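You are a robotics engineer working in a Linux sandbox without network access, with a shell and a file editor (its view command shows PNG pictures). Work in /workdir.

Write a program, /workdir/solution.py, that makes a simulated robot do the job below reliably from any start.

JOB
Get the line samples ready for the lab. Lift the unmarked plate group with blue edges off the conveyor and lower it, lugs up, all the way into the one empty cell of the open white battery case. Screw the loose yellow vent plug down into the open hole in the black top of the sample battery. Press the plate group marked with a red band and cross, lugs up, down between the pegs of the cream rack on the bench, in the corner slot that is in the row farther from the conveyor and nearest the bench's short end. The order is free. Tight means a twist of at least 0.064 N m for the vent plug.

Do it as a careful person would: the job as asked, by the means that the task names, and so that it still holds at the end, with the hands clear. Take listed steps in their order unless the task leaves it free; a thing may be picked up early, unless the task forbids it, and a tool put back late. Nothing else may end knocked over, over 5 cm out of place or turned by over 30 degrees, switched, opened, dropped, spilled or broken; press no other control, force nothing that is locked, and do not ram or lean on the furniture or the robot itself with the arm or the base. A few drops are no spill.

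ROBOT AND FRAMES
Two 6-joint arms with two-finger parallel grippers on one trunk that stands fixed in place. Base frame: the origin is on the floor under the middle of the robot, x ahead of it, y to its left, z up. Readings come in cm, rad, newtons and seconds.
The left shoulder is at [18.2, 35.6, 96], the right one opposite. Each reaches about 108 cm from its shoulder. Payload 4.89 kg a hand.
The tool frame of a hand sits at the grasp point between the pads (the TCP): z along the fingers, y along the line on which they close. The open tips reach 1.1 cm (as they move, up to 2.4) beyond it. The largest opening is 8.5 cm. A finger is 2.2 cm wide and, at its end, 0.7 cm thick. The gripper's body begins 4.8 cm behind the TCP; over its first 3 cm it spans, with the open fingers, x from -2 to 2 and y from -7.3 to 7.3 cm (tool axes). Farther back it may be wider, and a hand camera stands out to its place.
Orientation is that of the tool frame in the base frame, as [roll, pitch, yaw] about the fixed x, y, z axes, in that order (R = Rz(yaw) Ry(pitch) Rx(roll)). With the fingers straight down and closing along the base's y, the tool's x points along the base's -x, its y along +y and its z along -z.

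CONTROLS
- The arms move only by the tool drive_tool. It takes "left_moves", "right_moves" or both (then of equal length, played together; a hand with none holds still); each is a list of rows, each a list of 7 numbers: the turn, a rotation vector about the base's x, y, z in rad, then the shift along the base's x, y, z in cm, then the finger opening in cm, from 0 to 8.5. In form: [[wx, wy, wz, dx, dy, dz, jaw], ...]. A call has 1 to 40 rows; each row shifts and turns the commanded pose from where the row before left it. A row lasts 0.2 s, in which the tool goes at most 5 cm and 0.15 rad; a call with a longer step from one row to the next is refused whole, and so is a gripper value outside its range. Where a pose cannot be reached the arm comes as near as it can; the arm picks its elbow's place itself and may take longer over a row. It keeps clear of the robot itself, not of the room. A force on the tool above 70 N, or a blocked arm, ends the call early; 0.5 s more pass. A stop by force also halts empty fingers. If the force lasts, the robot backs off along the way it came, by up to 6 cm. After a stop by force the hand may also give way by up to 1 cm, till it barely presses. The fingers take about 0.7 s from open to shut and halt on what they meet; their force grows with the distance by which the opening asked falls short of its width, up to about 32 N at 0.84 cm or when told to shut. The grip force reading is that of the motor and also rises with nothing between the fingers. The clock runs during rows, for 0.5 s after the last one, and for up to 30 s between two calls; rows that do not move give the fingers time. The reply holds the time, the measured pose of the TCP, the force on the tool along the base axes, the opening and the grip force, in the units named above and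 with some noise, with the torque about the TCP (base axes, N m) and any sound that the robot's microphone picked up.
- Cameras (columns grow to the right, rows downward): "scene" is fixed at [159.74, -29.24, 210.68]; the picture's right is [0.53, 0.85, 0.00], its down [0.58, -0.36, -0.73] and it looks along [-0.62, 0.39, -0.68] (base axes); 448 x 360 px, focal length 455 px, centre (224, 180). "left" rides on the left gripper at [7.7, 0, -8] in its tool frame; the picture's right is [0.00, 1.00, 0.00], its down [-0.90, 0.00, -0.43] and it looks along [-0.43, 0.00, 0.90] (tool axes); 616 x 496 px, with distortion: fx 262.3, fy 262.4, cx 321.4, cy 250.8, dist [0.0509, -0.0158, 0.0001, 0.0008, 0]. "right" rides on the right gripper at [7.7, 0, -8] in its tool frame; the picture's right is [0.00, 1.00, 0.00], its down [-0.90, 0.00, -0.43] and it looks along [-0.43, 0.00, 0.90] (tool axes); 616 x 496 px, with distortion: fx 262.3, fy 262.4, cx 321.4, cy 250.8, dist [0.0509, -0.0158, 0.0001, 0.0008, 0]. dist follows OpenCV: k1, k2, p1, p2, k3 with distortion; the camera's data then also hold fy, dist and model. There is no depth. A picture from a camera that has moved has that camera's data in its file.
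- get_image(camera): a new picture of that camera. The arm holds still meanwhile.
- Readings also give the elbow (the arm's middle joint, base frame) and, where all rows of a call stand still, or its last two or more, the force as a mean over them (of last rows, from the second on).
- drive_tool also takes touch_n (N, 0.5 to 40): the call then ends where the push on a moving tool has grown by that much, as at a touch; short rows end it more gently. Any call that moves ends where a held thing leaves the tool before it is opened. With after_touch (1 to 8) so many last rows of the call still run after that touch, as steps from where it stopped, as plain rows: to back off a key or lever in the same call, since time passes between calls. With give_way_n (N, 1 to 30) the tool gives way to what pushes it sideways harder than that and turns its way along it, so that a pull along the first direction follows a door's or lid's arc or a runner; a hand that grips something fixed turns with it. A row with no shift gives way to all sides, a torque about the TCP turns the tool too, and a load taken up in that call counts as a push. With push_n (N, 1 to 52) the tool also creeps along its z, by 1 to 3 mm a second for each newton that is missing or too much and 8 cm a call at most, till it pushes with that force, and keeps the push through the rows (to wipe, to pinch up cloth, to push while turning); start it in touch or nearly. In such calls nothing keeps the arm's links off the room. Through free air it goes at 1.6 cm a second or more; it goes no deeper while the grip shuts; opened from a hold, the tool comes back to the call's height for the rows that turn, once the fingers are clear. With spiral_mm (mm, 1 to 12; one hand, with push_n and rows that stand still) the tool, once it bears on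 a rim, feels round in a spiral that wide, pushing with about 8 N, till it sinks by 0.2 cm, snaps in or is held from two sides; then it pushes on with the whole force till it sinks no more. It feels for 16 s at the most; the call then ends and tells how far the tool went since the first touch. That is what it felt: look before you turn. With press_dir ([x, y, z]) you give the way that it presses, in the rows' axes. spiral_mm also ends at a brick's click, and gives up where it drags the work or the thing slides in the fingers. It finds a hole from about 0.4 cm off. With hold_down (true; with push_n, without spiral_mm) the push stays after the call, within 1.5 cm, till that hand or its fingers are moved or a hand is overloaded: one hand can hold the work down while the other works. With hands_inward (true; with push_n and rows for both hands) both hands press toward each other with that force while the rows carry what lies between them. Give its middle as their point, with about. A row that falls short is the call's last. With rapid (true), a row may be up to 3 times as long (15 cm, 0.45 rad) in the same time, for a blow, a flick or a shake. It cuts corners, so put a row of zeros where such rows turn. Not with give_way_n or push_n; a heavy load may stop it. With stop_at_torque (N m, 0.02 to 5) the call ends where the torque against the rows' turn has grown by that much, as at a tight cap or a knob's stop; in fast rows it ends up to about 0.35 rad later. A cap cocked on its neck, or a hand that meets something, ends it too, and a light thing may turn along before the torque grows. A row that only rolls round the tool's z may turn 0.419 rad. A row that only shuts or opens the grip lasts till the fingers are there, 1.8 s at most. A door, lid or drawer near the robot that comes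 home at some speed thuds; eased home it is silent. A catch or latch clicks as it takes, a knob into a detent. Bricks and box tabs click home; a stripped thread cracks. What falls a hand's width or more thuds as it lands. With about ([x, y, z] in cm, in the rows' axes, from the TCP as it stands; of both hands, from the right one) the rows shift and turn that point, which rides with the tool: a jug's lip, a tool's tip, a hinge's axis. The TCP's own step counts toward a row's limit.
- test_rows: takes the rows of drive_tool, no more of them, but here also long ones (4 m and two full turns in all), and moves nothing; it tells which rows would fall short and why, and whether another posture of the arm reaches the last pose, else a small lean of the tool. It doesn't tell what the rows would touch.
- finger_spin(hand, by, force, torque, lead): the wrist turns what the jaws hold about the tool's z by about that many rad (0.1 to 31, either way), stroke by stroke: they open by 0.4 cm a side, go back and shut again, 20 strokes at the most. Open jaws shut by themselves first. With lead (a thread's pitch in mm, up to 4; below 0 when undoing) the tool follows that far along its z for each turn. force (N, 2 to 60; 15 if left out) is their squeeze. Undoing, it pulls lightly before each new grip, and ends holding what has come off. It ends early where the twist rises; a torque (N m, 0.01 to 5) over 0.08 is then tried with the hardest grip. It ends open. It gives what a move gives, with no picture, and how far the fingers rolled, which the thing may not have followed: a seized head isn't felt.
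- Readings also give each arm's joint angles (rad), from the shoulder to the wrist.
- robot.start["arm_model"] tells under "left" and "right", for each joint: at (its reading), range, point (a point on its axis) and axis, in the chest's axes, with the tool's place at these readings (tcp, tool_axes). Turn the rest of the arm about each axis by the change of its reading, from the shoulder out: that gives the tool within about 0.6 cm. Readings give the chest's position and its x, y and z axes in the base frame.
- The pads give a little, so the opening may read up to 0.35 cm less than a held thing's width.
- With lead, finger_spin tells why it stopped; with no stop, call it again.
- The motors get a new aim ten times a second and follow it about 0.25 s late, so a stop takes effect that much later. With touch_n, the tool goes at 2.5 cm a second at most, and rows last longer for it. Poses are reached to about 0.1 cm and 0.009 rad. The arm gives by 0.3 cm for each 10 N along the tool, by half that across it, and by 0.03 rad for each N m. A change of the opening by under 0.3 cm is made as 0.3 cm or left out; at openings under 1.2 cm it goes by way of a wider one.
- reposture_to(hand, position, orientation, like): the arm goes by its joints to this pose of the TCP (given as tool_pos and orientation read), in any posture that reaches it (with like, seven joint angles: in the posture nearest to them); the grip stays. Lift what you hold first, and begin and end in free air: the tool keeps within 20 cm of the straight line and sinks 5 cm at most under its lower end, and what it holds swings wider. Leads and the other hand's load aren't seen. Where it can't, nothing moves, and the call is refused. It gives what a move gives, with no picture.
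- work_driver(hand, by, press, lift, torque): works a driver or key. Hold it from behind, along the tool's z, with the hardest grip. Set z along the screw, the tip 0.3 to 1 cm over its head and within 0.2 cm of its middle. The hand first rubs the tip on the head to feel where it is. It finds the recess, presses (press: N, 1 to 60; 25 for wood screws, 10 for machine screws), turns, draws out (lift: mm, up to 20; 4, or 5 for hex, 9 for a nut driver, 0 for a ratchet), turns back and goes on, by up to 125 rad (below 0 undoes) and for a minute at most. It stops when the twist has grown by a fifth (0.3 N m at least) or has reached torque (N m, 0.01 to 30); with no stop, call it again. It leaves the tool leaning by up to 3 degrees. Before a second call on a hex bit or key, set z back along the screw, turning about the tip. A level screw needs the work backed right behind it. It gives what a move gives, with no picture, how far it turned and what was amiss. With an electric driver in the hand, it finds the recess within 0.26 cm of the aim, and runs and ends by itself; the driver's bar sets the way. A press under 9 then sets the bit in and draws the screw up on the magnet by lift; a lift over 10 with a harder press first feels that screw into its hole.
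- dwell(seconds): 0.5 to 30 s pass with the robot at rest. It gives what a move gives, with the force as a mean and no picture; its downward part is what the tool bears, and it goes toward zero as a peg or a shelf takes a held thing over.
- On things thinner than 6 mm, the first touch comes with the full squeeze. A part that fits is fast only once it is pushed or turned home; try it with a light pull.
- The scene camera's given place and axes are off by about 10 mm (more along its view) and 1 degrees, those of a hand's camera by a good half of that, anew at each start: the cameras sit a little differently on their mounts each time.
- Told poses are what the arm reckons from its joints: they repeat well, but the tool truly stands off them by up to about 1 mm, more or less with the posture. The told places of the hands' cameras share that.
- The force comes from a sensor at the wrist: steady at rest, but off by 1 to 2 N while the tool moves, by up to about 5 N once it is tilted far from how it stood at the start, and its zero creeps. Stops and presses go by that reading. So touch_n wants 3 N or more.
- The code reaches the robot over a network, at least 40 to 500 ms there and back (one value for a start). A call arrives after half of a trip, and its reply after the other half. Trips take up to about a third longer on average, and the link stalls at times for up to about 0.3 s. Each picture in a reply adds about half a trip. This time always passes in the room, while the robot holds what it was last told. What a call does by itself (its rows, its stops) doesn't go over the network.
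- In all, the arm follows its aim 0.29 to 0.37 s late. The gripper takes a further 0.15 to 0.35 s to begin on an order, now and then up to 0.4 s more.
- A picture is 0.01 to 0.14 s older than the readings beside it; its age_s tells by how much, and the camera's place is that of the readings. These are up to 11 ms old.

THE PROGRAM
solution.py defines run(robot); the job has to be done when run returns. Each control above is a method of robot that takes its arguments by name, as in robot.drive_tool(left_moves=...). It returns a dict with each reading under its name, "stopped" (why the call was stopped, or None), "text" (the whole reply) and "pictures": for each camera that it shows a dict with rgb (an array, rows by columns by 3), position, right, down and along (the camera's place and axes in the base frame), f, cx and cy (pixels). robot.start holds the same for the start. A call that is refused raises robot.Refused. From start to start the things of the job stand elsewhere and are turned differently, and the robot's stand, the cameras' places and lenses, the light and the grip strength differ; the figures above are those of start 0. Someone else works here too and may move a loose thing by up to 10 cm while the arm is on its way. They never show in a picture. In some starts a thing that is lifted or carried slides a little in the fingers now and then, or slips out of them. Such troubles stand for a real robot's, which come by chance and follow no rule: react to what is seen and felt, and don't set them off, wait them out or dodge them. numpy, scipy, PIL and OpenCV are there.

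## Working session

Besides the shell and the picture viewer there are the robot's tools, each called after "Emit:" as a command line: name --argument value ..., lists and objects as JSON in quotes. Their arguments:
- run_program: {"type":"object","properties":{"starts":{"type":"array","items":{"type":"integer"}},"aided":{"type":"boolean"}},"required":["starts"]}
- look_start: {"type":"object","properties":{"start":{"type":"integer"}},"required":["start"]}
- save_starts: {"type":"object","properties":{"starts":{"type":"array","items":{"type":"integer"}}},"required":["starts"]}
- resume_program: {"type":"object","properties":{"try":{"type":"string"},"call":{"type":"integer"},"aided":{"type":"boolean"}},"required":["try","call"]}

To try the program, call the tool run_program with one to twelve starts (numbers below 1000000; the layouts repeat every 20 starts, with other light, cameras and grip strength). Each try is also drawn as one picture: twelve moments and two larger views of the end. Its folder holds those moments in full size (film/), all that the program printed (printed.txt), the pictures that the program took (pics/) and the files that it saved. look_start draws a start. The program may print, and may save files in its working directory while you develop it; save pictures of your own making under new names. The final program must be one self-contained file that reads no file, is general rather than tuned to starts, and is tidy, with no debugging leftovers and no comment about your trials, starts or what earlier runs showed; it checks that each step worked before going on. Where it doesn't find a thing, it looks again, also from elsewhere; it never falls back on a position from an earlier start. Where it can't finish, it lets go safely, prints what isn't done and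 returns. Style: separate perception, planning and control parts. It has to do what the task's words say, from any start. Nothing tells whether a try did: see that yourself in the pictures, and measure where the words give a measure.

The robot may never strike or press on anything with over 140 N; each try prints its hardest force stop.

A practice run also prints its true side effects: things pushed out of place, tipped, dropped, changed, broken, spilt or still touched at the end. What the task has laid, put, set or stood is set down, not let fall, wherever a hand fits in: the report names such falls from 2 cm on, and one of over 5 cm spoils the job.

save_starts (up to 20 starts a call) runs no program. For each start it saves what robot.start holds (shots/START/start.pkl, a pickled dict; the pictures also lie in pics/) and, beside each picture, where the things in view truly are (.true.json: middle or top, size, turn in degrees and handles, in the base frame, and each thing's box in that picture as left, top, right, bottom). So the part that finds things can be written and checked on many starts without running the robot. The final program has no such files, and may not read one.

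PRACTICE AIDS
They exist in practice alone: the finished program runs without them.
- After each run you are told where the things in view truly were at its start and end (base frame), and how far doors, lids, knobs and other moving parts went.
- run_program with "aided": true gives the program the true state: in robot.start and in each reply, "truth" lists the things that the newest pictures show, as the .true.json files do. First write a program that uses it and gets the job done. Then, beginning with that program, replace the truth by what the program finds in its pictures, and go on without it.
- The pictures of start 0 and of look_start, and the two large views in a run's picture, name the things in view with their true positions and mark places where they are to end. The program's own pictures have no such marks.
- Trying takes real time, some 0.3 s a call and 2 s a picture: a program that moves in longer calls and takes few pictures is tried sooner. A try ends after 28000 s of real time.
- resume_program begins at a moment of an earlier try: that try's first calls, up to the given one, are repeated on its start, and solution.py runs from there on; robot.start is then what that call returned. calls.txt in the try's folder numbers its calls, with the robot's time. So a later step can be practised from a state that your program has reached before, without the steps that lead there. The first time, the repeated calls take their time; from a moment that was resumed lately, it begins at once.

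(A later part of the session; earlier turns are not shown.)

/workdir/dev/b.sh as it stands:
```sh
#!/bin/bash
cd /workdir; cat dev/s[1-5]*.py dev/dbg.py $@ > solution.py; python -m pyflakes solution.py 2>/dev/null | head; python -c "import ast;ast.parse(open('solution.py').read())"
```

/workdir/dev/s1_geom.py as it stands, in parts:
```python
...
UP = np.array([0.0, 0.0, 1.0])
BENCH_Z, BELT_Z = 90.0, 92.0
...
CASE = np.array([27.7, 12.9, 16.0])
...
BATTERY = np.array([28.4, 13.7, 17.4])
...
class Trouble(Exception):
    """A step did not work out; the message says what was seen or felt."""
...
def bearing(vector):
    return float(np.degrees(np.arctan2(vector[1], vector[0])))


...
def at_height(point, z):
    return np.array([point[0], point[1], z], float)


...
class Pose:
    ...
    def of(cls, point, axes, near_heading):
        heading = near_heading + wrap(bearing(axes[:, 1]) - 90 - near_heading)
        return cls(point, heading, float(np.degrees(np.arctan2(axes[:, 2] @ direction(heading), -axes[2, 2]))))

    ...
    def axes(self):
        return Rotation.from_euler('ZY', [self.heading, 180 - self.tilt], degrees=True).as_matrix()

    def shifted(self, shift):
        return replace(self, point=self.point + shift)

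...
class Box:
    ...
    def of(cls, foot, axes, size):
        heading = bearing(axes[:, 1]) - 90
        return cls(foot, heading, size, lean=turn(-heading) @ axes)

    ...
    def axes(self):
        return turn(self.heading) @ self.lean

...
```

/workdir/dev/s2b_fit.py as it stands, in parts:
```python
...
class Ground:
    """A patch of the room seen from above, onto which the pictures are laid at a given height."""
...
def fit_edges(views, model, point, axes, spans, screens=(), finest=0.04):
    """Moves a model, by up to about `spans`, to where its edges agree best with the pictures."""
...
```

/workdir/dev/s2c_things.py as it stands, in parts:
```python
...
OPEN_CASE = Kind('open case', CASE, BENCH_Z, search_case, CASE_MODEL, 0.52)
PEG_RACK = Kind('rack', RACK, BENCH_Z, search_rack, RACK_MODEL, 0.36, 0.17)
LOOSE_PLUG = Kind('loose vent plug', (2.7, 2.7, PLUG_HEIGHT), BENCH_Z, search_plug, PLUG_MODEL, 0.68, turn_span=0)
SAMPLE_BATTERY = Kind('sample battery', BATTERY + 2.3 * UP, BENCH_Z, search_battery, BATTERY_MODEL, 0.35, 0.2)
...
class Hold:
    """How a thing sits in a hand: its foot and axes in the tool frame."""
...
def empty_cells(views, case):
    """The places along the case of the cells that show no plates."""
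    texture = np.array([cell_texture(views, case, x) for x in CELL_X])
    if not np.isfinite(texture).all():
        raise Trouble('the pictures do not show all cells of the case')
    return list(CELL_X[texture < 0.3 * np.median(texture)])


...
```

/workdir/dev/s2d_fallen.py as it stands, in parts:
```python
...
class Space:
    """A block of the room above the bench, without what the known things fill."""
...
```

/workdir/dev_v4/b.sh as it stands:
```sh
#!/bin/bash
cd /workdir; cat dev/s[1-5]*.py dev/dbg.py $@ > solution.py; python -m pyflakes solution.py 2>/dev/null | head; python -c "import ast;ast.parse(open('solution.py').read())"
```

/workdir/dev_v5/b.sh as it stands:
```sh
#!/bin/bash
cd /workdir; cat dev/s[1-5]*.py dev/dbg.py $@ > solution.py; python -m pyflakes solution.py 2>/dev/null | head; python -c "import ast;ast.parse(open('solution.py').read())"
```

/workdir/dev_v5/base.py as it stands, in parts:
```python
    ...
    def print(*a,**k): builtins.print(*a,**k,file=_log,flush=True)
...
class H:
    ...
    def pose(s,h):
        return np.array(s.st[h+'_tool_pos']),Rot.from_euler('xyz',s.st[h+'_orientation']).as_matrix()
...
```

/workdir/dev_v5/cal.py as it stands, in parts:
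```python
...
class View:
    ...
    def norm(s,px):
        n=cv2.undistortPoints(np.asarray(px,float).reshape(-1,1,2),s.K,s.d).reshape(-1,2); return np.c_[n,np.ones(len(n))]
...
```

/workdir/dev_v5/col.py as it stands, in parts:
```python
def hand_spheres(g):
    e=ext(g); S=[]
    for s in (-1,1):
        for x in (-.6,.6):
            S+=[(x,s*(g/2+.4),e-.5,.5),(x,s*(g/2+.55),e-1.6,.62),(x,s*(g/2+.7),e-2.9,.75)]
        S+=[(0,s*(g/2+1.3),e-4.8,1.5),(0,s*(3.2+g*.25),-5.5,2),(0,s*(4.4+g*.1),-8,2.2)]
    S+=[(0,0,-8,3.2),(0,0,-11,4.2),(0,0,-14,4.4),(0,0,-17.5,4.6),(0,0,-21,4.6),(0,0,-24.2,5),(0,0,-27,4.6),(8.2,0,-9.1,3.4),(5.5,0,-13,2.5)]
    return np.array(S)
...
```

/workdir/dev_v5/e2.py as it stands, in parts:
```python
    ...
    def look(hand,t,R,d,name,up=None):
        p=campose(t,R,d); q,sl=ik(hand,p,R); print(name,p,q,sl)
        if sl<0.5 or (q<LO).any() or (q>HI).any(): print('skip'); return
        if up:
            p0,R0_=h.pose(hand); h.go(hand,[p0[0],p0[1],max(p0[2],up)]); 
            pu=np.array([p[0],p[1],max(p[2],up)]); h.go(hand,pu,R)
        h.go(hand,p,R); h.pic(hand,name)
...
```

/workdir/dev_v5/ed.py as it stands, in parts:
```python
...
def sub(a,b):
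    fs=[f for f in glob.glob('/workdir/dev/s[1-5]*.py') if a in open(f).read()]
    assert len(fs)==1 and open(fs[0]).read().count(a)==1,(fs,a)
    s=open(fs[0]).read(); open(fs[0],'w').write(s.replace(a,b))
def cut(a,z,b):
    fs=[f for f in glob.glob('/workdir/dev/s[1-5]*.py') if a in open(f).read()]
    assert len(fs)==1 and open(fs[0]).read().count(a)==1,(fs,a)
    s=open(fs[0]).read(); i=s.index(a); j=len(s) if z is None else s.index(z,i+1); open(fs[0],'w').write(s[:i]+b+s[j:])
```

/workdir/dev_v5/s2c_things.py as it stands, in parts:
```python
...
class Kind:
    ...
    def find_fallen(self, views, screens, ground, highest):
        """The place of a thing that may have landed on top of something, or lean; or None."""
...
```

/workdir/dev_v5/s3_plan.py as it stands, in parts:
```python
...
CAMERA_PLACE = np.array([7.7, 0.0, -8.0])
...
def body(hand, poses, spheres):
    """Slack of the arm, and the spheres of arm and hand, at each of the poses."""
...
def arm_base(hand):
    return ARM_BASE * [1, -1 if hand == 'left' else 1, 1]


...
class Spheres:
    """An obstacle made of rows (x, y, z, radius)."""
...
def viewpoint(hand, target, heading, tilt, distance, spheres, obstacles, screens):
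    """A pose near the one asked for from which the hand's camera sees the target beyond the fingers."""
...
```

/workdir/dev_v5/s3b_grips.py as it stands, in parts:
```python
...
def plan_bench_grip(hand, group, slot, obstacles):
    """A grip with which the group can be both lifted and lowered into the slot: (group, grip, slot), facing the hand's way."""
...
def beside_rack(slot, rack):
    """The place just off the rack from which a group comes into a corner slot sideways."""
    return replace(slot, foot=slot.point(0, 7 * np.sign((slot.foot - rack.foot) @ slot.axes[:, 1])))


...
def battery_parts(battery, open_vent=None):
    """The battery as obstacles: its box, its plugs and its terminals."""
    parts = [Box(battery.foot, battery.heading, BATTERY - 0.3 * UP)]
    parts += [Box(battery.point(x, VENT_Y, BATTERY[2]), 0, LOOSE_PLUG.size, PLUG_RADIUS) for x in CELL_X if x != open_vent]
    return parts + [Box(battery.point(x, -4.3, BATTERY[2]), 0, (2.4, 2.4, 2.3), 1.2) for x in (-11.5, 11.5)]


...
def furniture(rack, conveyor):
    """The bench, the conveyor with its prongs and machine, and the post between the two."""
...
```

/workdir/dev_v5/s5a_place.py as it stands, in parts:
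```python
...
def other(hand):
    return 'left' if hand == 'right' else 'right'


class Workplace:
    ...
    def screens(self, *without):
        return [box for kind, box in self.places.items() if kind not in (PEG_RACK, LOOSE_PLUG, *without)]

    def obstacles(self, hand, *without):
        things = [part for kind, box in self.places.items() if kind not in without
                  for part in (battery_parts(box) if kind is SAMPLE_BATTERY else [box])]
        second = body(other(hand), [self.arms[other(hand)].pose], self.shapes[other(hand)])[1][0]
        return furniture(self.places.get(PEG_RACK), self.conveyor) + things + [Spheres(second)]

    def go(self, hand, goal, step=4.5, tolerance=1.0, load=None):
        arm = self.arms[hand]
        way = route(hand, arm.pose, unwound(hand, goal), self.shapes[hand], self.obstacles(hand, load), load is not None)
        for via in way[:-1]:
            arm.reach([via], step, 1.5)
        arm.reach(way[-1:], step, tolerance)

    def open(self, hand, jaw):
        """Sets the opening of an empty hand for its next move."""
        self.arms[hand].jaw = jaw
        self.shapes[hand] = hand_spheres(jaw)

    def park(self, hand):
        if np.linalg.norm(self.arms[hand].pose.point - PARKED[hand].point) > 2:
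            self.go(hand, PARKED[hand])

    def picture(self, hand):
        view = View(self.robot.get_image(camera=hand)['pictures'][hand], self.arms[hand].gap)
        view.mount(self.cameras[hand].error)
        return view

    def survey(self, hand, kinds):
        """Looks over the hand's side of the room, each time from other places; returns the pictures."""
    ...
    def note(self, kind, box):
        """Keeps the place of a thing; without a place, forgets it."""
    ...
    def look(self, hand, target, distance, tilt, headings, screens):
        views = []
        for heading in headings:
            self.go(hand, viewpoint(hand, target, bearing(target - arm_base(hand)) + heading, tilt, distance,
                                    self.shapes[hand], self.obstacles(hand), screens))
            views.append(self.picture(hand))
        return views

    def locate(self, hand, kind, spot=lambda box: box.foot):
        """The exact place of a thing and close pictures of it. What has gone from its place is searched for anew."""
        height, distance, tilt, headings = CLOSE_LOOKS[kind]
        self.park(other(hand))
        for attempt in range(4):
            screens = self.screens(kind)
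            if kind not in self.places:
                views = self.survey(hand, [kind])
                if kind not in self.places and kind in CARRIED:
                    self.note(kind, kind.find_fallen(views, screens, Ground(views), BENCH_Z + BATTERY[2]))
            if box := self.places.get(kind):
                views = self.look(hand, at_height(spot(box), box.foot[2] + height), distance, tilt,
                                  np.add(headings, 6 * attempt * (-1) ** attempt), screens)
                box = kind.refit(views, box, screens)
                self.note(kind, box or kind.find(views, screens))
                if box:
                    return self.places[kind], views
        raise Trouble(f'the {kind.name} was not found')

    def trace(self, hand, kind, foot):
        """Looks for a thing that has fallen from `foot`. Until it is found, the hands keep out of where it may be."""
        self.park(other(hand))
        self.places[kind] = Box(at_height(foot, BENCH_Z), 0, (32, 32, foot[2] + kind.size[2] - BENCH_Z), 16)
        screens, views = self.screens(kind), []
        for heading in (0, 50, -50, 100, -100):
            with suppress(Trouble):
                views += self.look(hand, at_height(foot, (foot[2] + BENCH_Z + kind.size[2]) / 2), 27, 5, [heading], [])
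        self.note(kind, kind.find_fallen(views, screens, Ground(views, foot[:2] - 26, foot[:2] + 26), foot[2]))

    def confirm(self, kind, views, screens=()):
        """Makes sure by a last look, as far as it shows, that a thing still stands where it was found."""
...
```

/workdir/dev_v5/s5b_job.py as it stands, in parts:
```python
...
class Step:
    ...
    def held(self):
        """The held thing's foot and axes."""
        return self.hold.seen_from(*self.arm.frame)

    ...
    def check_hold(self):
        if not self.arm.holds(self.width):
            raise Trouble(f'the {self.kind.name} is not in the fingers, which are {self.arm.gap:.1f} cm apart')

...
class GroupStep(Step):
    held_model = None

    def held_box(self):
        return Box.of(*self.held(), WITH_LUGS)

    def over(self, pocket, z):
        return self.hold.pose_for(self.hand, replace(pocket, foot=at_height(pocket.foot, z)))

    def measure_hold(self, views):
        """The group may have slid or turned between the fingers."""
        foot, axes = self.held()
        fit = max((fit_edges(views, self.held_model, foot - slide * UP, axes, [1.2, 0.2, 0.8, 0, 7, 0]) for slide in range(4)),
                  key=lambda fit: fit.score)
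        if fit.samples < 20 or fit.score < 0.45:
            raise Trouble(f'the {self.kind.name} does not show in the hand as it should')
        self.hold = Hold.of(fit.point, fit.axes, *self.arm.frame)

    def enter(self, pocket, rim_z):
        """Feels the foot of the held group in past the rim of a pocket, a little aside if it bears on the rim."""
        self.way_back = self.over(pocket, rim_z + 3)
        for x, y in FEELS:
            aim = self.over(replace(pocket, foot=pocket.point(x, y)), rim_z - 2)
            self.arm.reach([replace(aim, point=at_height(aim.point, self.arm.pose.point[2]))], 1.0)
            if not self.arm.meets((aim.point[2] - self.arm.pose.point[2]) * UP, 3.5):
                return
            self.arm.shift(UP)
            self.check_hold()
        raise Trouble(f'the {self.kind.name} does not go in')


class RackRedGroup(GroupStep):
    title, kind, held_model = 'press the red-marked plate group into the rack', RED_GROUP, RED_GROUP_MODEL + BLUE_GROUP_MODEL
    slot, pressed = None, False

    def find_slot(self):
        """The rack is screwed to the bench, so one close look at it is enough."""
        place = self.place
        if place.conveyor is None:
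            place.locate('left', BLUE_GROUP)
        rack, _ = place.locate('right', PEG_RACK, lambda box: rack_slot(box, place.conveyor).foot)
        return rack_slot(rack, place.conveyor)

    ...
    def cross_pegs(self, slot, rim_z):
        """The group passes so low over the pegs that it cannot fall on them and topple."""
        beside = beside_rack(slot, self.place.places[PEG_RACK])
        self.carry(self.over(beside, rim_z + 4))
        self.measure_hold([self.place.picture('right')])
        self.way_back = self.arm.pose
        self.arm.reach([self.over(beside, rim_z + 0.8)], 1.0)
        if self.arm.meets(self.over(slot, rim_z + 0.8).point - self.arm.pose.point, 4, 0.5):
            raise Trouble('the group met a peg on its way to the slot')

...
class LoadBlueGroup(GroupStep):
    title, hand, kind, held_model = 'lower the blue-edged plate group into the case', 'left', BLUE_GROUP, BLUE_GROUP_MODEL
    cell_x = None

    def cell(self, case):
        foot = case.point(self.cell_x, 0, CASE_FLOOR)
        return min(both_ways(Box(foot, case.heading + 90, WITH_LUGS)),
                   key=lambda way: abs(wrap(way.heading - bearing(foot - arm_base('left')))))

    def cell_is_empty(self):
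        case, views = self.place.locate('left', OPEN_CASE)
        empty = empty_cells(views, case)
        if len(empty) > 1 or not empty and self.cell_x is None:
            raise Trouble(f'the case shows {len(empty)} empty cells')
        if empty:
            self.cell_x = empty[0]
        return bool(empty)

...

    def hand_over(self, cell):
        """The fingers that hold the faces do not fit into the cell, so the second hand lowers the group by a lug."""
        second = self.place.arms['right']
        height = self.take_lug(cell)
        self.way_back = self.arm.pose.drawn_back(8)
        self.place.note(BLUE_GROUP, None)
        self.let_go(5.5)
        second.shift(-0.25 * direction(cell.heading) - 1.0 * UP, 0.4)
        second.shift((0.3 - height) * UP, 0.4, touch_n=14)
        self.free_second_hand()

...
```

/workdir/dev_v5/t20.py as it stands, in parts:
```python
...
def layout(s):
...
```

```bash
cd /workdir; cat dev/dbg.py dev/x3.py dev/lg.sh dev/ed.py dev/tr.py dev/t39.py dev/t20.py; ls; ls runs | tail -5
```

```text
import pickle,builtins,time,sys,traceback
np.set_printoptions(precision=2,suppress=True,linewidth=200)
_log=open("log.txt","w"); _shots=[]; _truth={}; _st={}
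def log(*a,**k): builtins.print(*a,**k,file=_log,flush=True)
def print(*a): builtins.print(*a); log('PRINT',*a)
def _who(): return '/'.join([f.name for f in traceback.extract_stack() if f.name not in('_who','_run_code','_run_module_as_main','follow','complete','call','_call','drive','<module>','run','_run','do','_pic','_fit','<lambda>','<listcomp>')][-3:])
_c=Arm.call
def _call(a,control,**arguments):
    _c(a,control,**arguments)
    t=a.readings; h=a.hand; P=a.pose; _st['n']=_st.get('n',0)+1
    o={k:v for k,v in arguments.items() if not k.endswith('moves') and k not in('hand','seconds')}
    s=t['stopped'] or ''; s='TOUCH' if 'as was asked' in s else s[:90]
    log('#%d %.0f'%(_st['n'],t['clock']),h[0],_who(),P.point,'%.0f/%.1f'%(P.heading,P.tilt),'F',np.round(t[h+'_contact_force'],1),'T',np.array(t[h+'_ft_torque']),'g',t[h+'_finger_gap'],t[h+'_gripper_force'],o or '',s,*[l for l in t['text'].split('\n') if not l.startswith(('left','right','clock','chest','stopped'))])
Arm.call=_call
def _pic(self,hand):
    r=self.robot.get_image(camera=hand); _st['n']=_st.get('n',0)+1; v=View(r['pictures'][hand],self.arms[hand].gap); v.mount(self.cameras[hand].error)
    p=dict(r['pictures'][hand]); p['rgb']=cv2.imencode('.png',np.asarray(p['rgb']))[1]
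    for t in r.get('truth',[]): _truth[t['name']]=t
    _st['truth']=r.get('truth',[]); v.index=len(_shots)
    _shots.append(dict(name=_who(),hand=hand,pic=p,truth=r.get('truth',[]),gap=self.arms[hand].gap,frames={h:a.frame for h,a in self.arms.items()},error=self.cameras[hand].error))
    return v
Workplace.picture=_pic
_f=fit_edges; _fits=[]
def fit_edges(views,model,point,axes,spans,screens=(),**k):
    f=_f(views,model,point,axes,spans,screens,**k); w=_who()
    _fits.append(dict(who=w,views=[v.index for v in views],point=point,axes=axes,spans=spans,fit=(f.point,f.axes,f.score)))
    if 'find' not in w or f.score>.3:
        near=[t for t in list(_st['truth'])+list(_truth.values()) if 'foot_top_z' in t and 'white' not in t['name']]
        c=lambda t:f.point+f.axes[:,2]*t['size'][2]/2
        t=min(near,key=lambda t:np.linalg.norm(t['centre']-c(t))+(t not in _st['truth'])*.5,default=None)
        e='' if t is None or np.linalg.norm(t['centre']-c(t))>3 else 'ERR %s %s %.1f tilt %s'%(t['name'][:9],(c(t)-t['centre'])@f.axes,wrap(bearing(f.axes[:,0])-t['yaw'],90),t['tilt'])
        log('  fit',w.replace('/fit_edges',''),[v.index for v in views],f.point,'%.1f pitch %.1f'%(bearing(f.axes[:,0]),np.degrees(-f.axes[2,0])),'moved',(f.point-point)@f.axes,'%.2f/%.2f/%d'%(f.score,f.weakest,f.samples),e)
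    return f
_r=run
def run(robot):
    try: _r(robot)
    except Exception: log(traceback.format_exc()); raise
    finally: pickle.dump((_shots,_fits),open('shots.pkl','wb'))
_ct=cell_texture
def cell_texture(*a):
    t=_ct(*a); log('   tex %.3f'%t,end=''); return t

# injected drops (practice only)
_rng=np.random.default_rng(); _armed={}; _done=set(); DROP=('red','blu','loo')
_carry=Step.carry
def carry(self,goal):
    k=self.kind.name[:3]
    if k in DROP and k not in _done:
        _done.add(k); a=self.arm; p=self.place
        way=route(self.hand,a.pose,unwound(self.hand,goal),p.shapes[self.hand],p.obstacles(self.hand,self.kind),True)
        P=along([a.pose]+way,2.5,6); n=max(2,int(len(P)*(_rng.uniform(.55,1) if k=='blu' else _rng.uniform(.1,1))))
        pts,ax=stacked([a.pose]+P[:n]); turns=Rotation.from_matrix(ax[1:]@ax[:-1].transpose(0,2,1)).as_rotvec()
        rows=np.c_[turns,np.diff(pts,axis=0),np.zeros(n)]; rows[-2:,6]=6.0
        for f in range(0,n,40): a.call('drive_tool',**{self.hand+'_moves':rows[f:f+40].tolist()})
        a.jaw=6.0; a.shift(0.01*UP); a.grip(0)
        print('DROP',k,n,len(P),self.held()[0].round(1)); raise Trouble('dropped')
    _carry(self,goal)
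Step.carry=carry
_tr=Workplace.trace
def trace(self,hand,kind,foot):
    _tr(self,hand,kind,foot); b=self.places.get(kind)
    nm={'red':'red-crossed plate group','blu':'plate group','loo':'vent plug'}[kind.name[:3]]
    T=[(t['centre'],t['yaw'],t['tilt']) for t in _st['truth'] if t['name']==nm and not(nm=='vent plug' and abs(t['centre'][2]-108.2)<.15 and 0)]
    print('TRACE',None if b is None else (b.point(0,0,kind.size[2]/2).round(1),round(b.heading),round(np.degrees(np.arccos(b.axes[2,2])))),'true',sorted(T,key=lambda t:abs(t[0][2]-108.2))[-1:])
Workplace.trace=trace
#!/bin/bash
# usage: lg.sh RUN [extra grep -v pattern]
grep -v "survey/\|look/go\|go/reach\|find/fit${2:+\\|$2}" /workdir/runs/$1/log.txt | sed 's/  */ /g; s/\[ /[/g; s/ \]/]/g' | cut -c1-${W:-190}
import glob
def sub(a,b):
    fs=[f for f in glob.glob('/workdir/dev/s[1-5]*.py') if a in open(f).read()]
    assert len(fs)==1 and open(fs[0]).read().count(a)==1,(fs,a)
    s=open(fs[0]).read(); open(fs[0],'w').write(s.replace(a,b))
def cut(a,z,b):
    fs=[f for f in glob.glob('/workdir/dev/s[1-5]*.py') if a in open(f).read()]
    assert len(fs)==1 and open(fs[0]).read().count(a)==1,(fs,a)
    s=open(fs[0]).read(); i=s.index(a); j=len(s) if z is None else s.index(z,i+1); open(fs[0],'w').write(s[:i]+b+s[j:])
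import pickle,sys,numpy as np
S,F=pickle.load(open(f'runs/{sys.argv[1]}/shots.pkl','rb')); last={}
for i,s in enumerate(S):
    for t in s['truth']:
        if t['name'] in('plate group','red-crossed plate group','empty battery case','dry sample battery','fourth rack slot') or (t['name']=='vent plug' and abs(t['centre'][2]-108.2)>.15):
            c=np.array(t.get('centre',t.get('top')))
            if t['name'] not in last or np.linalg.norm(last[t['name']]-c)>.15:
                if t['name'] in last: print(i,s['name'],t['name'],c,'yaw',t.get('yaw'),'tilt',t.get('tilt'),'tcp',s['frames']['left' if t['name']=='plate group' else 'right'][0])
                last[t['name']]=c
# fallen search on every saved trace
exec(open('dev/sh.py').read().split("if __name__=='__main__':\n    V_")[0])
exec(open('dev/t20.py').read().split("if __name__")[0].split('\n',1)[1])
from multiprocessing import Pool
NM={RED_GROUP:'red-crossed plate group',BLUE_GROUP:'plate group',LOOSE_PLUG:'vent plug'}
def cases(r):
    V_,F=shots(r); L=layout(int(r.split('start')[1])%20)
    for tr,g in itertools.groupby(enumerate(V_),lambda p:'trace' in p[1].shot['name']):
        if not tr: continue
        g=list(g); vs=[v for _,v in g][:5]; T={}
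        for v in vs:
            for t in v.shot['truth']:
                if t['name']!='vent plug' or abs(t['centre'][2]-108.2)>.15: T[t['name']]=t
        sc=np.mean([v.place+27*v.axes@[0,-.2,1] for v in vs],0)
        near=[k for k in NM if NM[k] in T and np.linalg.norm((T[NM[k]]['centre']-sc)[:2])<24 and T[NM[k]]['centre'][2]>85 and abs(T[NM[k]]['centre'][2]-97.9)>.05]
        for k in near:
            scr=battery_parts(L['bat'])+[L['case']]+[Box(at_height(T[NM[m]]['centre'],T[NM[m]]['centre'][2]-7.5),T[NM[m]]['yaw'],WITH_LUGS) for m in (RED_GROUP,BLUE_GROUP) if m is not k and NM[m] in T and T[NM[m]]['tilt']<5]
            yield g[0][0],k,vs,scr,sc,T[NM[k]]
def one(r):
    cv2.setNumThreads(1); o=[]
    for i,k,vs,scr,sc,t in cases(r):
        if len(sys.argv)>2 and k.name[:3] not in sys.argv[2]: continue
        t0=time.time(); b=find_fallen(k,Space(vs,scr,sc[:2]-26,sc[:2]+26))
        if b and k is LOOSE_PLUG: b=with_open_end_as_foot(b,vs)
        o.append('%s %d %s true %s tilt %d yaw %d -> %s %.0fs'%(r,i,k.name[:4],t['centre'],t['tilt'],t['yaw'],b and 'err %s tilt %.0f head %.0f'%(b.middle-t['centre'],b.tilt,b.heading),time.time()-t0))
    return o
if __name__=='__main__':
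  with Pool(2) as p:
    for o in p.imap(one,[r[5:] for r in sorted(glob.glob('runs/'+sys.argv[1]+'_*'))]):
        for l in o: print(l)
exec(open('dev/data.py').read())
import json
def layout(s):
    T={}; plugs=[]
    for f in glob.glob(f'shots/{s}/pics/*.true.json'):
        d=json.load(open(f)); d=d if isinstance(d,list) else d.get('things',d)
        for t in d:
            T[t['name']]=t
    slot=at_height(T['plate group']['centre']-56.8*U-21.7*V,90.8); b=T['dry sample battery']
    blue=Box(at_height(T['plate group']['centre'],92),45,WITH_LUGS)
    red=at_height(T['red-crossed plate group']['centre'],90) if 'red-crossed plate group' in T else slot+[-39.6,-.7,-.8]
    return dict(slot=Box(slot,45,WITH_LUGS),rack=Box(slot+10.25*U-11.25*V-.8*UP,45,RACK),blue=blue,red=Box(red,45,WITH_LUGS),case=Box(red+[26.2,16.3,0],45,CASE),
      bat=Box(at_height(b['centre'],90),b['yaw']+90,SAMPLE_BATTERY.size),plug=Box(at_height(slot-16.5*U+11.45*V,90),0,LOOSE_PLUG.size))
if __name__=='__main__':
  for s in range(20):
    L=layout(s); F=furniture(L['rack'],L['blue']); t=time.time(); o=[]
    def tr(f):
        try: return f()
        except Trouble as e: return str(e)
    obs=F+[L['case'],L['rack']]+battery_parts(L['bat'])
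    r=tr(lambda:plan_bench_grip('right',L['red'],L['slot'],obs))
    if isinstance(r,str): o.append(r)
    else:
        g,G,sl=r; a=G.pose('right',g).shifted(9.6*UP); b=G.pose('right',sl).shifted(8.8*UP)
        b=G.pose('right',beside_rack(sl,L['rack'])).shifted(8.8*UP); o.append('%.1f/%.1f'%assess('right',[b,b.shifted(-3.2*UP)],G.spheres,obs[:-1])); w=tr(lambda:route('right',a,b,G.spheres,obs,True))
        o+=[(g.heading,G.tilt,G.depth,sl.heading),w if isinstance(w,str) else [(*p.point.round().astype(int).tolist(),int(p.heading)) for p in w[:-1]]]
    r=tr(lambda:plan_plug('right',L['plug'],L['bat'],CELL_X[0],F[1:]+[L['case'],L['red'],L['rack']])); o.append(r if isinstance(r,str) else 't%d pick %d %d..%d'%(r.tilt,r.pick_heading,r.first,r.last))
    g=L['blue']
    while (G:=plan_belt_grip('left',g,L['blue'],F+[L['case']])) is None:
        P=plan_drag('left',g,L['blue'],F+[L['case']]); o.append('drag t%d'%(P[0].tilt)); g=Box(g.point(-5.2),45,WITH_LUGS)
    g,G=G; P0=G.pose('left',g); P=plan_lift('left',P0,18); o.append('t%d lift %s'%(G.tilt,np.array([(P0.point-p.point)@U for p in P[::3]]).round(1)))
    c=Box(L["case"].point(CELL_X[3],0,4.2),-45,WITH_LUGS)
    w=tr(lambda:route('left',P[-1],G.pose('left',c).shifted(15.8*UP),G.spheres,obs,True)); o.append(w if isinstance(w,str) else len(w))
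    other=Spheres(body('left',[G.pose('left',c)],hand_spheres(3.8))[1][0])
    o.append(tr(lambda:'%d %d'%plan_lug_grip('right',c,90.4,3.5,F+[other,L['bat'],L['slot']]))); o.append(tr(lambda:'%d %d'%plan_lug_grip('right',Box(at_height(c.foot,90.4),-45,WITH_LUGS),90.4,5.5,F+[L['bat'],L['slot']])))
    print(s,*o,'%.1fs'%(time.time()-t))
dev
dev_v4
dev_v5
pics
runs
shots
solution.py
start0
summ.py
v
028_start31
028_start35
028_start36
028_start37
028_start47
```

```bash
cd /workdir; cat > /tmp/e.py <<'EOF'
exec(open('/workdir/dev/ed.py').read())
cut('''    def obstacles(self, hand, *without):''','''    def go(''','''    def solids(self, *without):
        return [part for kind, box in self.places.items() if kind not in without
                for part in (battery_parts(box) if kind is SAMPLE_BATTERY else [box])]

    def obstacles(self, hand, *without):
        second = body(other(hand), [self.arms[other(hand)].pose], self.shapes[other(hand)])[1][0]
        return furniture(self.places.get(PEG_RACK), self.conveyor) + self.solids(*without) + [Spheres(second)]

''')
sub('''self.note(kind, kind.find_fallen(views, screens, Ground(views), BENCH_Z + BATTERY[2]))''','''self.note(kind, find_fallen(kind, Space(views, self.solids(kind, PEG_RACK, LOOSE_PLUG))))''')
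sub('''        screens, views = self.screens(kind), []
''','''        views = []
''')
sub('''self.note(kind, kind.find_fallen(views, screens, Ground(views, foot[:2] - 26, foot[:2] + 26), foot[2]))''','''self.note(kind, find_fallen(kind, Space(views, self.solids(kind, PEG_RACK, LOOSE_PLUG), foot[:2] - 26, foot[:2] + 26)))''')
sub('''texture < 0.3 * np.median''','''texture < 0.32 * np.median''')
EOF
python /tmp/e.py; cat dev/data.py | head -60; cat dev/sh.py; cat > dev/t40.py <<'EOF'
exec(open('dev/t20.py').read().split("if __name__")[0])
for s in range(20):
    L=layout(s); F=furniture(L['rack'],L['blue']); obs=F+[L['case'],L['rack']]+battery_parts(L['bat'])
    g,G,sl=plan_bench_grip('right',L['red'],L['slot'],obs)
    bs=beside_rack(sl,L['rack']); b=G.pose('right',bs).shifted(8.8*UP)
    other_=Spheres(body('right',[b],G.spheres)[1][0]); tg=bs.foot+16*UP; o=[]
    for h in (-10,25):
        try:
            p=viewpoint('left',tg,bearing(tg-arm_base('left'))+h,25,26,hand_spheres(8.5),obs+[other_,L['blue']],[L['case'],L['bat']])
            c=p.point+p.axes@CAMERA_PLACE; o.append('d%.0f from %.0f elev %.0f'%(np.linalg.norm(c-tg),bearing(c-tg),np.degrees(np.arcsin((c-tg)[2]/np.linalg.norm(c-tg)))))
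        except Trouble as e: o.append('none')
    print(s,G.tilt,sl.heading,bs.foot.round(),o)
EOF
python dev/t40.py
```

```text
import glob,pickle,os,time
exec(''.join(open(f).read() for f in sorted(glob.glob('dev/s[123]*.py'))))
np.set_printoptions(precision=2,suppress=True,linewidth=200)
U=direction(45); V=direction(135)
RUNS=sorted(r.split('/')[1] for r in glob.glob('runs/01[89]_*/shots.pkl'))
def load(run,calib=True):
    S=pickle.load(open(f'runs/{run}/shots.pkl','rb')); W={'left':{},'right':{}}; T={}; plugs=set()
    for s in S:
        p=dict(s['pic']); p['rgb']=cv2.imdecode(p['rgb'],1); v=View(p,s['gap']); v.shot=s; W[s['hand']][s['name']]=v
        for t in s['truth']:
            T[t['name']]=t
            if t['name']=='vent plug': plugs.add(tuple(t['centre']))
    T['plugs']=np.array(sorted(plugs,key=lambda c:c[2]))
    f=f'v/cal_{run}.pkl'
    if not os.path.exists(f):
        E={}
        for h in W:
            c=Camera()
            for n,v in W[h].items():
                c.add(v)
                if n=='s5': c.calibrate(); E[h,'survey']=c.error.copy()
            c.calibrate(); E[h]=c.error
        pickle.dump(E,open(f,'wb'))
    E=pickle.load(open(f,'rb'))
    for h in W:
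        for v in W[h].values(): v.mount(E[h] if calib is True else E[h,calib])
    T['E']=E
    red=at_height(T['red-crossed plate group']['centre'],90); T['red']=Box(red,45,GROUP)
    T['blue']=Box(at_height(T['plate group']['centre'],92),45,GROUP); T['case']=Box(at_height(T['empty battery case']['centre'],90),45,CASE)
    b=T['dry sample battery']; T['bat']=Box(at_height(b['centre'],90),b['yaw']+90,BATTERY); T['slot']=np.array(T['fourth rack slot']['top'])
    return W,T
def plane(v,O,A,B,ra,rb,res,grid=1,gamma=1):
    a=np.arange(ra[0],ra[1],res); b=np.arange(rb[1],rb[0],-res)
    P=O+a[None,:,None]*A+b[:,None,None]*B
    uv=v.project(P).astype(np.float32)
    im=cv2.remap(v.rgb[:,:,::-1].copy(),uv[...,0],uv[...,1],cv2.INTER_CUBIC); im=(255*(im/255)**gamma).astype(np.uint8)
    if grid:
        for x in np.arange(np.ceil(ra[0]/grid)*grid,ra[1],grid):
            for y in np.arange(np.ceil(rb[0]/grid)*grid,rb[1],grid):
                cv2.circle(im,(int(round((x-ra[0])/res)),int(round((rb[1]-y)/res))),1 if (x%5 or y%5) else 2,(0,255,0) if (x%5 or y%5) else (0,0,255),-1)
        for x in np.arange(np.ceil(ra[0]/5)*5,ra[1],5): cv2.putText(im,'%d'%x,(int((x-ra[0])/res),12),0,.4,(255,0,255),1)
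        for y in np.arange(np.ceil(rb[0]/5)*5,rb[1],5): cv2.putText(im,'%d'%y,(0,int((rb[1]-y)/res)),0,.4,(255,0,255),1)
    return im
def mont(ims,cols,out='v/a.png'):
    H=max(i.shape[0] for i in ims);W=max(i.shape[1] for i in ims)
    ims=[np.pad(i,((0,H-i.shape[0]),(0,W-i.shape[1]),(0,0))) for i in ims]
    while len(ims)%cols: ims.append(ims[0]*0)
    cv2.imwrite(out,np.vstack([np.hstack(ims[i:i+cols]) for i in range(0,len(ims),cols)]))
exec(open('dev/t15.py').read().split("if __name__")[0])
import sys
def shots(run):
    S,F=pickle.load(open((glob.glob(f'runs/{run}/shots.pkl')+glob.glob(f'runs/{run}*/shots.pkl'))[0],'rb')); V_=[]
    for s in S:
        p=dict(s['pic']); p['rgb']=cv2.imdecode(p['rgb'],1); v=View(p,s['gap']); v.mount(s['error']); v.shot=s; V_.append(v)
    for h in('left','right'):
        for v in [v for v in V_ if v.shot['hand']==h][:6]: v.mount(next((w.shot['error'] for w in V_ if w.shot['hand']==h and w.shot['error'].any()),np.zeros(6)))
    return V_,F
if __name__=='__main__':
    V_,F=shots(sys.argv[1]); ids=list(map(int,sys.argv[2:])); k=1 if len(ids)<5 else .75
    ims=[cv2.putText(cv2.resize(V_[i].rgb[:,:,::-1],None,fx=k,fy=k,interpolation=cv2.INTER_AREA),str(i),(5,20),0,.6,(0,255,0),2) for i in ids]
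    mont(ims,min(len(ids),2 if len(ids)==4 else 3 if len(ids)<7 else 4))
0 20 45 [78. 11. 91.] ['d34 from 146 elev 52', 'd26 from 166 elev 32']
1 20 45 [78.  4. 91.] ['d30 from 142 elev 47', 'd26 from 162 elev 32']
2 20 45 [78.  4. 91.] ['d30 from 142 elev 47', 'd26 from 162 elev 32']
3 20 45 [71. 11. 91.] ['d26 from 144 elev 37', 'd26 from 164 elev 32']
4 -15 225 [78.  4. 91.] ['d30 from 142 elev 47', 'd26 from 177 elev 22']
5 20 45 [78.  4. 91.] ['d30 from 142 elev 47', 'd26 from 162 elev 32']
6 20 45 [74.  7. 91.] ['d30 from 143 elev 47', 'd26 from 163 elev 32']
7 20 45 [81.  0. 91.] ['d30 from 141 elev 47', 'd26 from 161 elev 32']
8 20 45 [71. 11. 91.] ['d26 from 144 elev 37', 'd26 from 164 elev 32']
9 20 45 [81.  0. 91.] ['d30 from 141 elev 47', 'd26 from 161 elev 32']
10 20 45 [78.  4. 91.] ['d30 from 142 elev 47', 'd26 from 162 elev 32']
11 20 45 [78.  4. 91.] ['d30 from 142 elev 47', 'd26 from 162 elev 32']
12 20 45 [81.  0. 91.] ['d30 from 141 elev 47', 'd26 from 161 elev 32']
13 20 45 [74.  7. 91.] ['d30 from 143 elev 47', 'd26 from 163 elev 32']
14 20 45 [78.  4. 91.] ['d30 from 142 elev 47', 'd26 from 162 elev 32']
15 -20 225 [78.  4. 91.] ['d30 from 142 elev 47', 'd26 from 162 elev 32']
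16 20 45 [78.  4. 91.] ['d30 from 142 elev 47', 'd26 from 162 elev 32']
17 20 45 [74.  7. 91.] ['d30 from 143 elev 47', 'd26 from 163 elev 32']
18 20 45 [81.  0. 91.] ['d30 from 141 elev 47', 'd26 from 161 elev 32']
19 20 45 [74.  7. 91.] ['d30 from 143 elev 47', 'd26 from 163 elev 32']
```

```bash
cd /workdir; cat > /tmp/e.py <<'EOF'
exec(open('/workdir/dev/ed.py').read())
cut('''    def measure_hold(self, views):''','''    def enter(''','''    def side_views(self):
        """Pictures of the hanging group, taken by the other hand."""
        second = other(self.hand)
        self.place.open(second, 8.5)
        views = self.place.look(second, self.held()[0] + self.sight_height * UP, 26, 25, (-10, 25), [])
        self.check_hold()
        return views

    def fit_held(self, views):
        foot, axes = self.held()
        return max((fit_edges(views, self.held_model, foot - slide * UP, axes, [1.2, 0.2, 0.8, 0, 7, 0]) for slide in range(4)),
                   key=lambda fit: fit.score)

    def correct_hold(self, fit):
        """The group may have slid or turned between the fingers."""
        if fit.samples < 20 or fit.score < 0.45:
            raise Trouble(f'the {self.kind.name} does not show in the hand as it should')
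        self.hold = Hold.of(fit.point, fit.axes, *self.arm.frame)

''')
sub('''    held_model = None
''','''    held_model, sight_height = None, 0.0
''')
sub('''    slot, pressed = None, False
''','''    sight_height, slot, pressed = 7.0, None, False
''')
sub('''        self.measure_hold([self.place.picture('right')])
''','''        fit = self.fit_held([self.place.picture('right')])
        if fit.samples < 120 or fit.score < 0.6:
            fit = self.fit_held(self.side_views() + [self.place.picture('right')])
            self.place.park('left')
        self.correct_hold(fit)
''')
sub('''    cell_x = None

''','''    sight_height, cell_x = 0.0, None

''')
cut('''        place = self.place
        place.open('right', 8.5)
        views = place.look('right', at_height(self.held()[0], BENCH_Z + CASE[2] + 4)''','''    def hand_over(''','''        views = self.side_views()
        self.correct_hold(self.fit_held(views + [self.place.picture('left')]))
        return self.cell(self.place.confirm(OPEN_CASE, views, [self.held_box()]))

''')
sub('''            raise Trouble(f'the case shows {len(empty)} empty cells')''','''            self.place.note(OPEN_CASE, None)
            raise Trouble(f'the case shows {len(empty)} empty cells')''')
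EOF
python /tmp/e.py; grep -n "OPEN_CASE, None" -B6 -A6 dev/s5b_job.py
```

```text
210-                   key=lambda way: abs(wrap(way.heading - bearing(foot - arm_base('left')))))
211-
212-    def cell_is_empty(self):
213-        case, views = self.place.locate('left', OPEN_CASE)
214-        empty = empty_cells(views, case)
215-        if len(empty) > 1 or not empty and self.cell_x is None:
216:            self.place.note(OPEN_CASE, None)
217-            raise Trouble(f'the case shows {len(empty)} empty cells')
218-        if empty:
219-            self.cell_x = empty[0]
220-        return bool(empty)
221-
222-    def work(self):
```

```bash
cd /workdir; cat > /tmp/e.py <<'EOF'
exec(open('/workdir/dev/ed.py').read())
sub('''            self.place.note(OPEN_CASE, None)
''','''            self.place.survey('left', [OPEN_CASE])
''')
sub('''    held_model, sight_height = None, 0.0
''','''    held_model = None
''')
sub('''    sight_height, slot, pressed = 7.0, None, False
''','''    slot, pressed = None, False
''')
sub('''    sight_height, cell_x = 0.0, None
''','''    cell_x = None
''')
sub('''self.held()[0] + self.sight_height * UP, 26, 25, (-10, 25), [])''','''self.held()[0] + UP, 26, 25, (-10, 25), self.place.screens(self.kind))''')
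EOF
python /tmp/e.py; sed -i 's/bs.foot+16\*UP/bs.foot+9.8*UP/' dev/t40.py; python dev/t40.py | sed -n '1,8p;16p'; dev/b.sh
```

```text
0 20 45 [78. 11. 91.] ['d34 from 146 elev 52', 'd30 from 166 elev 42']
1 20 45 [78.  4. 91.] ['d34 from 142 elev 52', 'd30 from 162 elev 42']
2 20 45 [78.  4. 91.] ['d48 from 142 elev 57', 'd48 from 162 elev 57']
3 20 45 [71. 11. 91.] ['d34 from 144 elev 52', 'd30 from 164 elev 42']
4 -15 225 [78.  4. 91.] ['d34 from 142 elev 52', 'd26 from 177 elev 32']
5 20 45 [78.  4. 91.] ['d34 from 142 elev 52', 'd26 from 177 elev 27']
6 20 45 [74.  7. 91.] ['d34 from 143 elev 52', 'd30 from 163 elev 42']
7 20 45 [81.  0. 91.] ['d48 from 141 elev 57', 'd48 from 161 elev 57']
15 -20 225 [78.  4. 91.] ['d34 from 142 elev 52', 'd30 from 162 elev 42']
```

Emit:
run_program --starts '[44,55,64,75]' --aided true

```text
start 44: the program ran to its end; ended at 432 s after 158 calls; force stops 0; side effects: none; picture: runs/029_start44/film.png
truly, at the start (base frame, cm): plate group middle [107.5, 54.1, 99.5], turned 45.0 degrees; dry sample battery middle [81.3, -21.9, 99.6], turned 44.0 degrees; red-crossed plate group middle [42.1, 4.5, 97.5], turned 45.0 degrees; fourth rack slot top [82.7, -1.4, 90.8], turned 45.0 degrees; vent plug middle [71.8, -15.3, 108.2], turned 44.0 degrees; vent plug middle [75.0, -18.6, 108.2], turned 44.0 degrees; vent plug middle [62.9, -5.0, 90.8], turned 45.0 degrees; white plate group middle [60.3, 12.8, 97.9], turned 135.0 degrees; vent plug middle [78.1, -21.8, 108.2], turned 44.0 degrees
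truly, at the end (base frame, cm): plate group middle [69.8, 22.5, 97.9], turned -45.0 degrees; dry sample battery middle [81.3, -22.0, 99.6], turned 44.0 degrees; red-crossed plate group middle [82.8, -1.5, 98.3], turned -135.0 degrees; fourth rack slot top [82.7, -1.4, 90.8], turned 45.0 degrees
truly, parts that move: tamper foot slides from 0 (shut) to 28 (open) mm: -0 at the start, -0 to -0 on the way, -0 at the end; slat belt slides from 0 (shut) to 520 (open) mm: -0 at the start, -0 to -0 on the way, 0 at the end; top bench drawer slides from 0 (shut) to 380 (open) mm: 0 at the start, 0 to 0 on the way, 0 at the end
The job is done.

start 55: the program ran to its end; ended at 570 s after 225 calls; force stops 0; side effects: none; picture: runs/029_start55/film.png
truly, at the start (base frame, cm): plate group middle [107.5, 54.1, 99.5], turned 45.0 degrees; dry sample battery middle [71.1, -24.3, 99.6], turned 156.0 degrees; red-crossed plate group middle [42.2, -3.0, 97.5], turned 45.0 degrees; fourth rack slot top [82.7, -1.4, 90.8], turned 45.0 degrees; vent plug middle [72.2, -27.3, 108.2], turned 156.0 degrees; vent plug middle [74.1, -23.2, 108.2], turned 156.0 degrees; vent plug middle [70.3, -31.5, 108.2], turned 156.0 degrees; vent plug middle [75.9, -19.0, 108.2], turned 156.0 degrees; vent plug middle [68.5, -35.6, 108.2], turned 156.0 degrees; white plate group middle [60.4, 5.2, 97.9], turned 135.0 degrees; vent plug middle [62.9, -5.0, 90.8], turned 45.0 degrees; white plate group middle [63.6, 8.4, 97.9], turned 135.0 degrees; white plate group middle [66.8, 11.6, 97.9], turned 135.0 degrees
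truly, at the end (base frame, cm): plate group middle [69.8, 14.8, 97.9], turned -45.0 degrees; dry sample battery middle [71.1, -24.3, 99.6], turned 156.0 degrees; red-crossed plate group middle [72.7, 0.2, 97.5], turned 45.0 degrees; fourth rack slot top [82.7, -1.4, 90.8], turned 45.0 degrees; vent plug middle [68.4, -35.6, 108.2], turned 156.0 degrees; vent plug middle [70.3, -31.5, 108.2], turned 156.0 degrees; vent plug middle [72.2, -27.3, 108.2], turned 156.0 degrees
truly, parts that move: tamper foot slides from 0 (shut) to 28 (open) mm: -0 at the start, -0 to -0 on the way, -0 at the end; slat belt slides from 0 (shut) to 520 (open) mm: -0 at the start, -0 to -0 on the way, 0 at the end
Trying to press the red-marked plate group into the rack: the red-marked plate group does not show in the hand as it should.
Trying to press the red-marked plate group into the rack: the red-marked plate group does not show in the hand as it should.
Trying to put the red-marked plate group back: the right hand stopped in row 6 (right hand): the held thing left the tool; the commanded pose is now the measured one.
Trying to press the red-marked plate group into the rack: no grip reaches both the group and its slot.
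Trying to press the red-marked plate group into the rack: no grip reaches both the group and its slot.
Trying to press the red-marked plate group into the rack: no grip reaches both the group and its slot.
Trying to press the red-marked plate group into the rack: no grip reaches both the group and its slot.
Trying to press the red-marked plate group into the rack: no grip reaches both the group and its slot.
Trying to press the red-marked plate group into the rack: no grip reaches both the group and its slot.
Not done: press the red-marked plate group into the rack.

start 64: the program ran to its end; ended at 670 s after 259 calls; force stops 0; side effects: none; picture: runs/029_start64/film.png
truly, at the start (base frame, cm): plate group middle [107.5, 54.1, 99.5], turned 45.0 degrees; dry sample battery middle [81.3, -21.9, 99.6], turned 44.0 degrees; red-crossed plate group middle [42.1, 4.5, 97.5], turned 45.0 degrees; fourth rack slot top [82.7, -1.4, 90.8], turned 45.0 degrees; vent plug middle [71.8, -15.3, 108.2], turned 44.0 degrees; vent plug middle [75.0, -18.6, 108.2], turned 44.0 degrees; vent plug middle [78.1, -21.8, 108.2], turned 44.0 degrees; vent plug middle [62.9, -5.0, 90.8], turned 45.0 degrees; white plate group middle [60.3, 12.8, 97.9], turned 135.0 degrees; vent plug middle [81.3, -25.1, 108.2], turned 44.0 degrees; white plate group middle [63.5, 16.0, 97.9], turned 135.0 degrees; vent plug middle [84.5, -28.4, 108.2], turned 44.0 degrees
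truly, at the end (base frame, cm): plate group middle [69.9, 22.5, 97.9], turned -45.0 degrees; dry sample battery middle [81.3, -21.9, 99.6], turned 44.0 degrees; red-crossed plate group middle [68.0, -6.5, 97.5], turned -135.0 degrees; fourth rack slot top [82.7, -1.4, 90.8], turned 45.0 degrees
truly, parts that move: tamper foot slides from 0 (shut) to 28 (open) mm: -0 at the start, -0 to -0 on the way, -0 at the end; slat belt slides from 0 (shut) to 520 (open) mm: -0 at the start, -0 to -0 on the way, -0 at the end; top bench drawer slides from 0 (shut) to 380 (open) mm: 0 at the start, 0 to 0 on the way, 0 at the end
Trying to screw the vent plug into the sample battery: the right hand stopped in row 6 (right hand): the held thing left the tool; the commanded pose is now the measured one.
Trying to screw the vent plug into the sample battery: the right hand stopped in row 3 (right hand): the held thing left the tool; the commanded pose is now the measured one.
Trying to press the red-marked plate group into the rack: the red-marked plate group does not show in the hand as it should.
Trying to put the red-marked plate group back: the right hand stopped in row 8 (right hand): the held thing left the tool; the commanded pose is now the measured one.
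Trying to press the red-marked plate group into the rack: no grip reaches both the group and its slot.
Trying to press the red-marked plate group into the rack: no grip reaches both the group and its slot.
Trying to press the red-marked plate group into the rack: no grip reaches both the group and its slot.
Trying to press the red-marked plate group into the rack: no grip reaches both the group and its slot.
Trying to press the red-marked plate group into the rack: no grip reaches both the group and its slot.
Trying to press the red-marked plate group into the rack: no grip reaches both the group and its slot.
Trying to press the red-marked plate group into the rack: no grip reaches both the group and its slot.
Not done: press the red-marked plate group into the rack.

start 75: the program ran to its end; ended at 542 s after 223 calls; force stops 0; side effects: none; picture: runs/029_start75/film.png
truly, at the start (base frame, cm): plate group middle [107.5, 54.1, 99.5], turned 45.0 degrees; dry sample battery middle [71.1, -24.3, 99.6], turned 156.0 degrees; red-crossed plate group middle [42.2, -3.0, 97.5], turned 45.0 degrees; fourth rack slot top [82.7, -1.4, 90.8], turned 45.0 degrees; vent plug middle [70.3, -31.5, 108.2], turned 156.0 degrees; vent plug middle [72.2, -27.3, 108.2], turned 156.0 degrees; vent plug middle [68.5, -35.6, 108.2], turned 156.0 degrees; vent plug middle [74.1, -23.2, 108.2], turned 156.0 degrees
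truly, at the end (base frame, cm): plate group middle [69.8, 14.8, 97.9], turned -45.0 degrees; dry sample battery middle [71.2, -24.4, 99.6], turned 155.0 degrees; red-crossed plate group middle [58.4, -16.3, 91.9], turned 59.0 degrees; fourth rack slot top [82.7, -1.4, 90.8], turned 45.0 degrees; vent plug middle [68.5, -35.6, 108.2], turned 155.0 degrees; vent plug middle [70.4, -31.5, 108.2], turned 155.0 degrees; vent plug middle [72.2, -27.3, 108.2], turned 155.0 degrees
truly, parts that move: tamper foot slides from 0 (shut) to 28 (open) mm: -0 at the start, -0 to -0 on the way, -0 at the end; slat belt slides from 0 (shut) to 520 (open) mm: -0 at the start, -0 to -0 on the way, -0 at the end
Trying to press the red-marked plate group into the rack: the red-marked plate group does not show in the hand as it should.
Trying to put the red-marked plate group back: the right hand stopped in row 4 (right hand): the held thing left the tool; the commanded pose is now the measured one.
Trying to press the red-marked plate group into the rack: no grip reaches both the group and its slot.
Trying to press the red-marked plate group into the rack: no grip reaches both the group and its slot.
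Trying to press the red-marked plate group into the rack: no grip reaches both the group and its slot.
Trying to lower the blue-edged plate group into the case: the left hand stopped in row 8 (left hand): the held thing left the tool; the commanded pose is now the measured one.
Trying to press the red-marked plate group into the rack: no grip reaches both the group and its slot.
Trying to press the red-marked plate group into the rack: no grip reaches both the group and its slot.
Trying to press the red-marked plate group into the rack: no grip reaches both the group and its slot.
Trying to press the red-marked plate group into the rack: no grip reaches both the group and its slot.
Not done: press the red-marked plate group into the rack.
```

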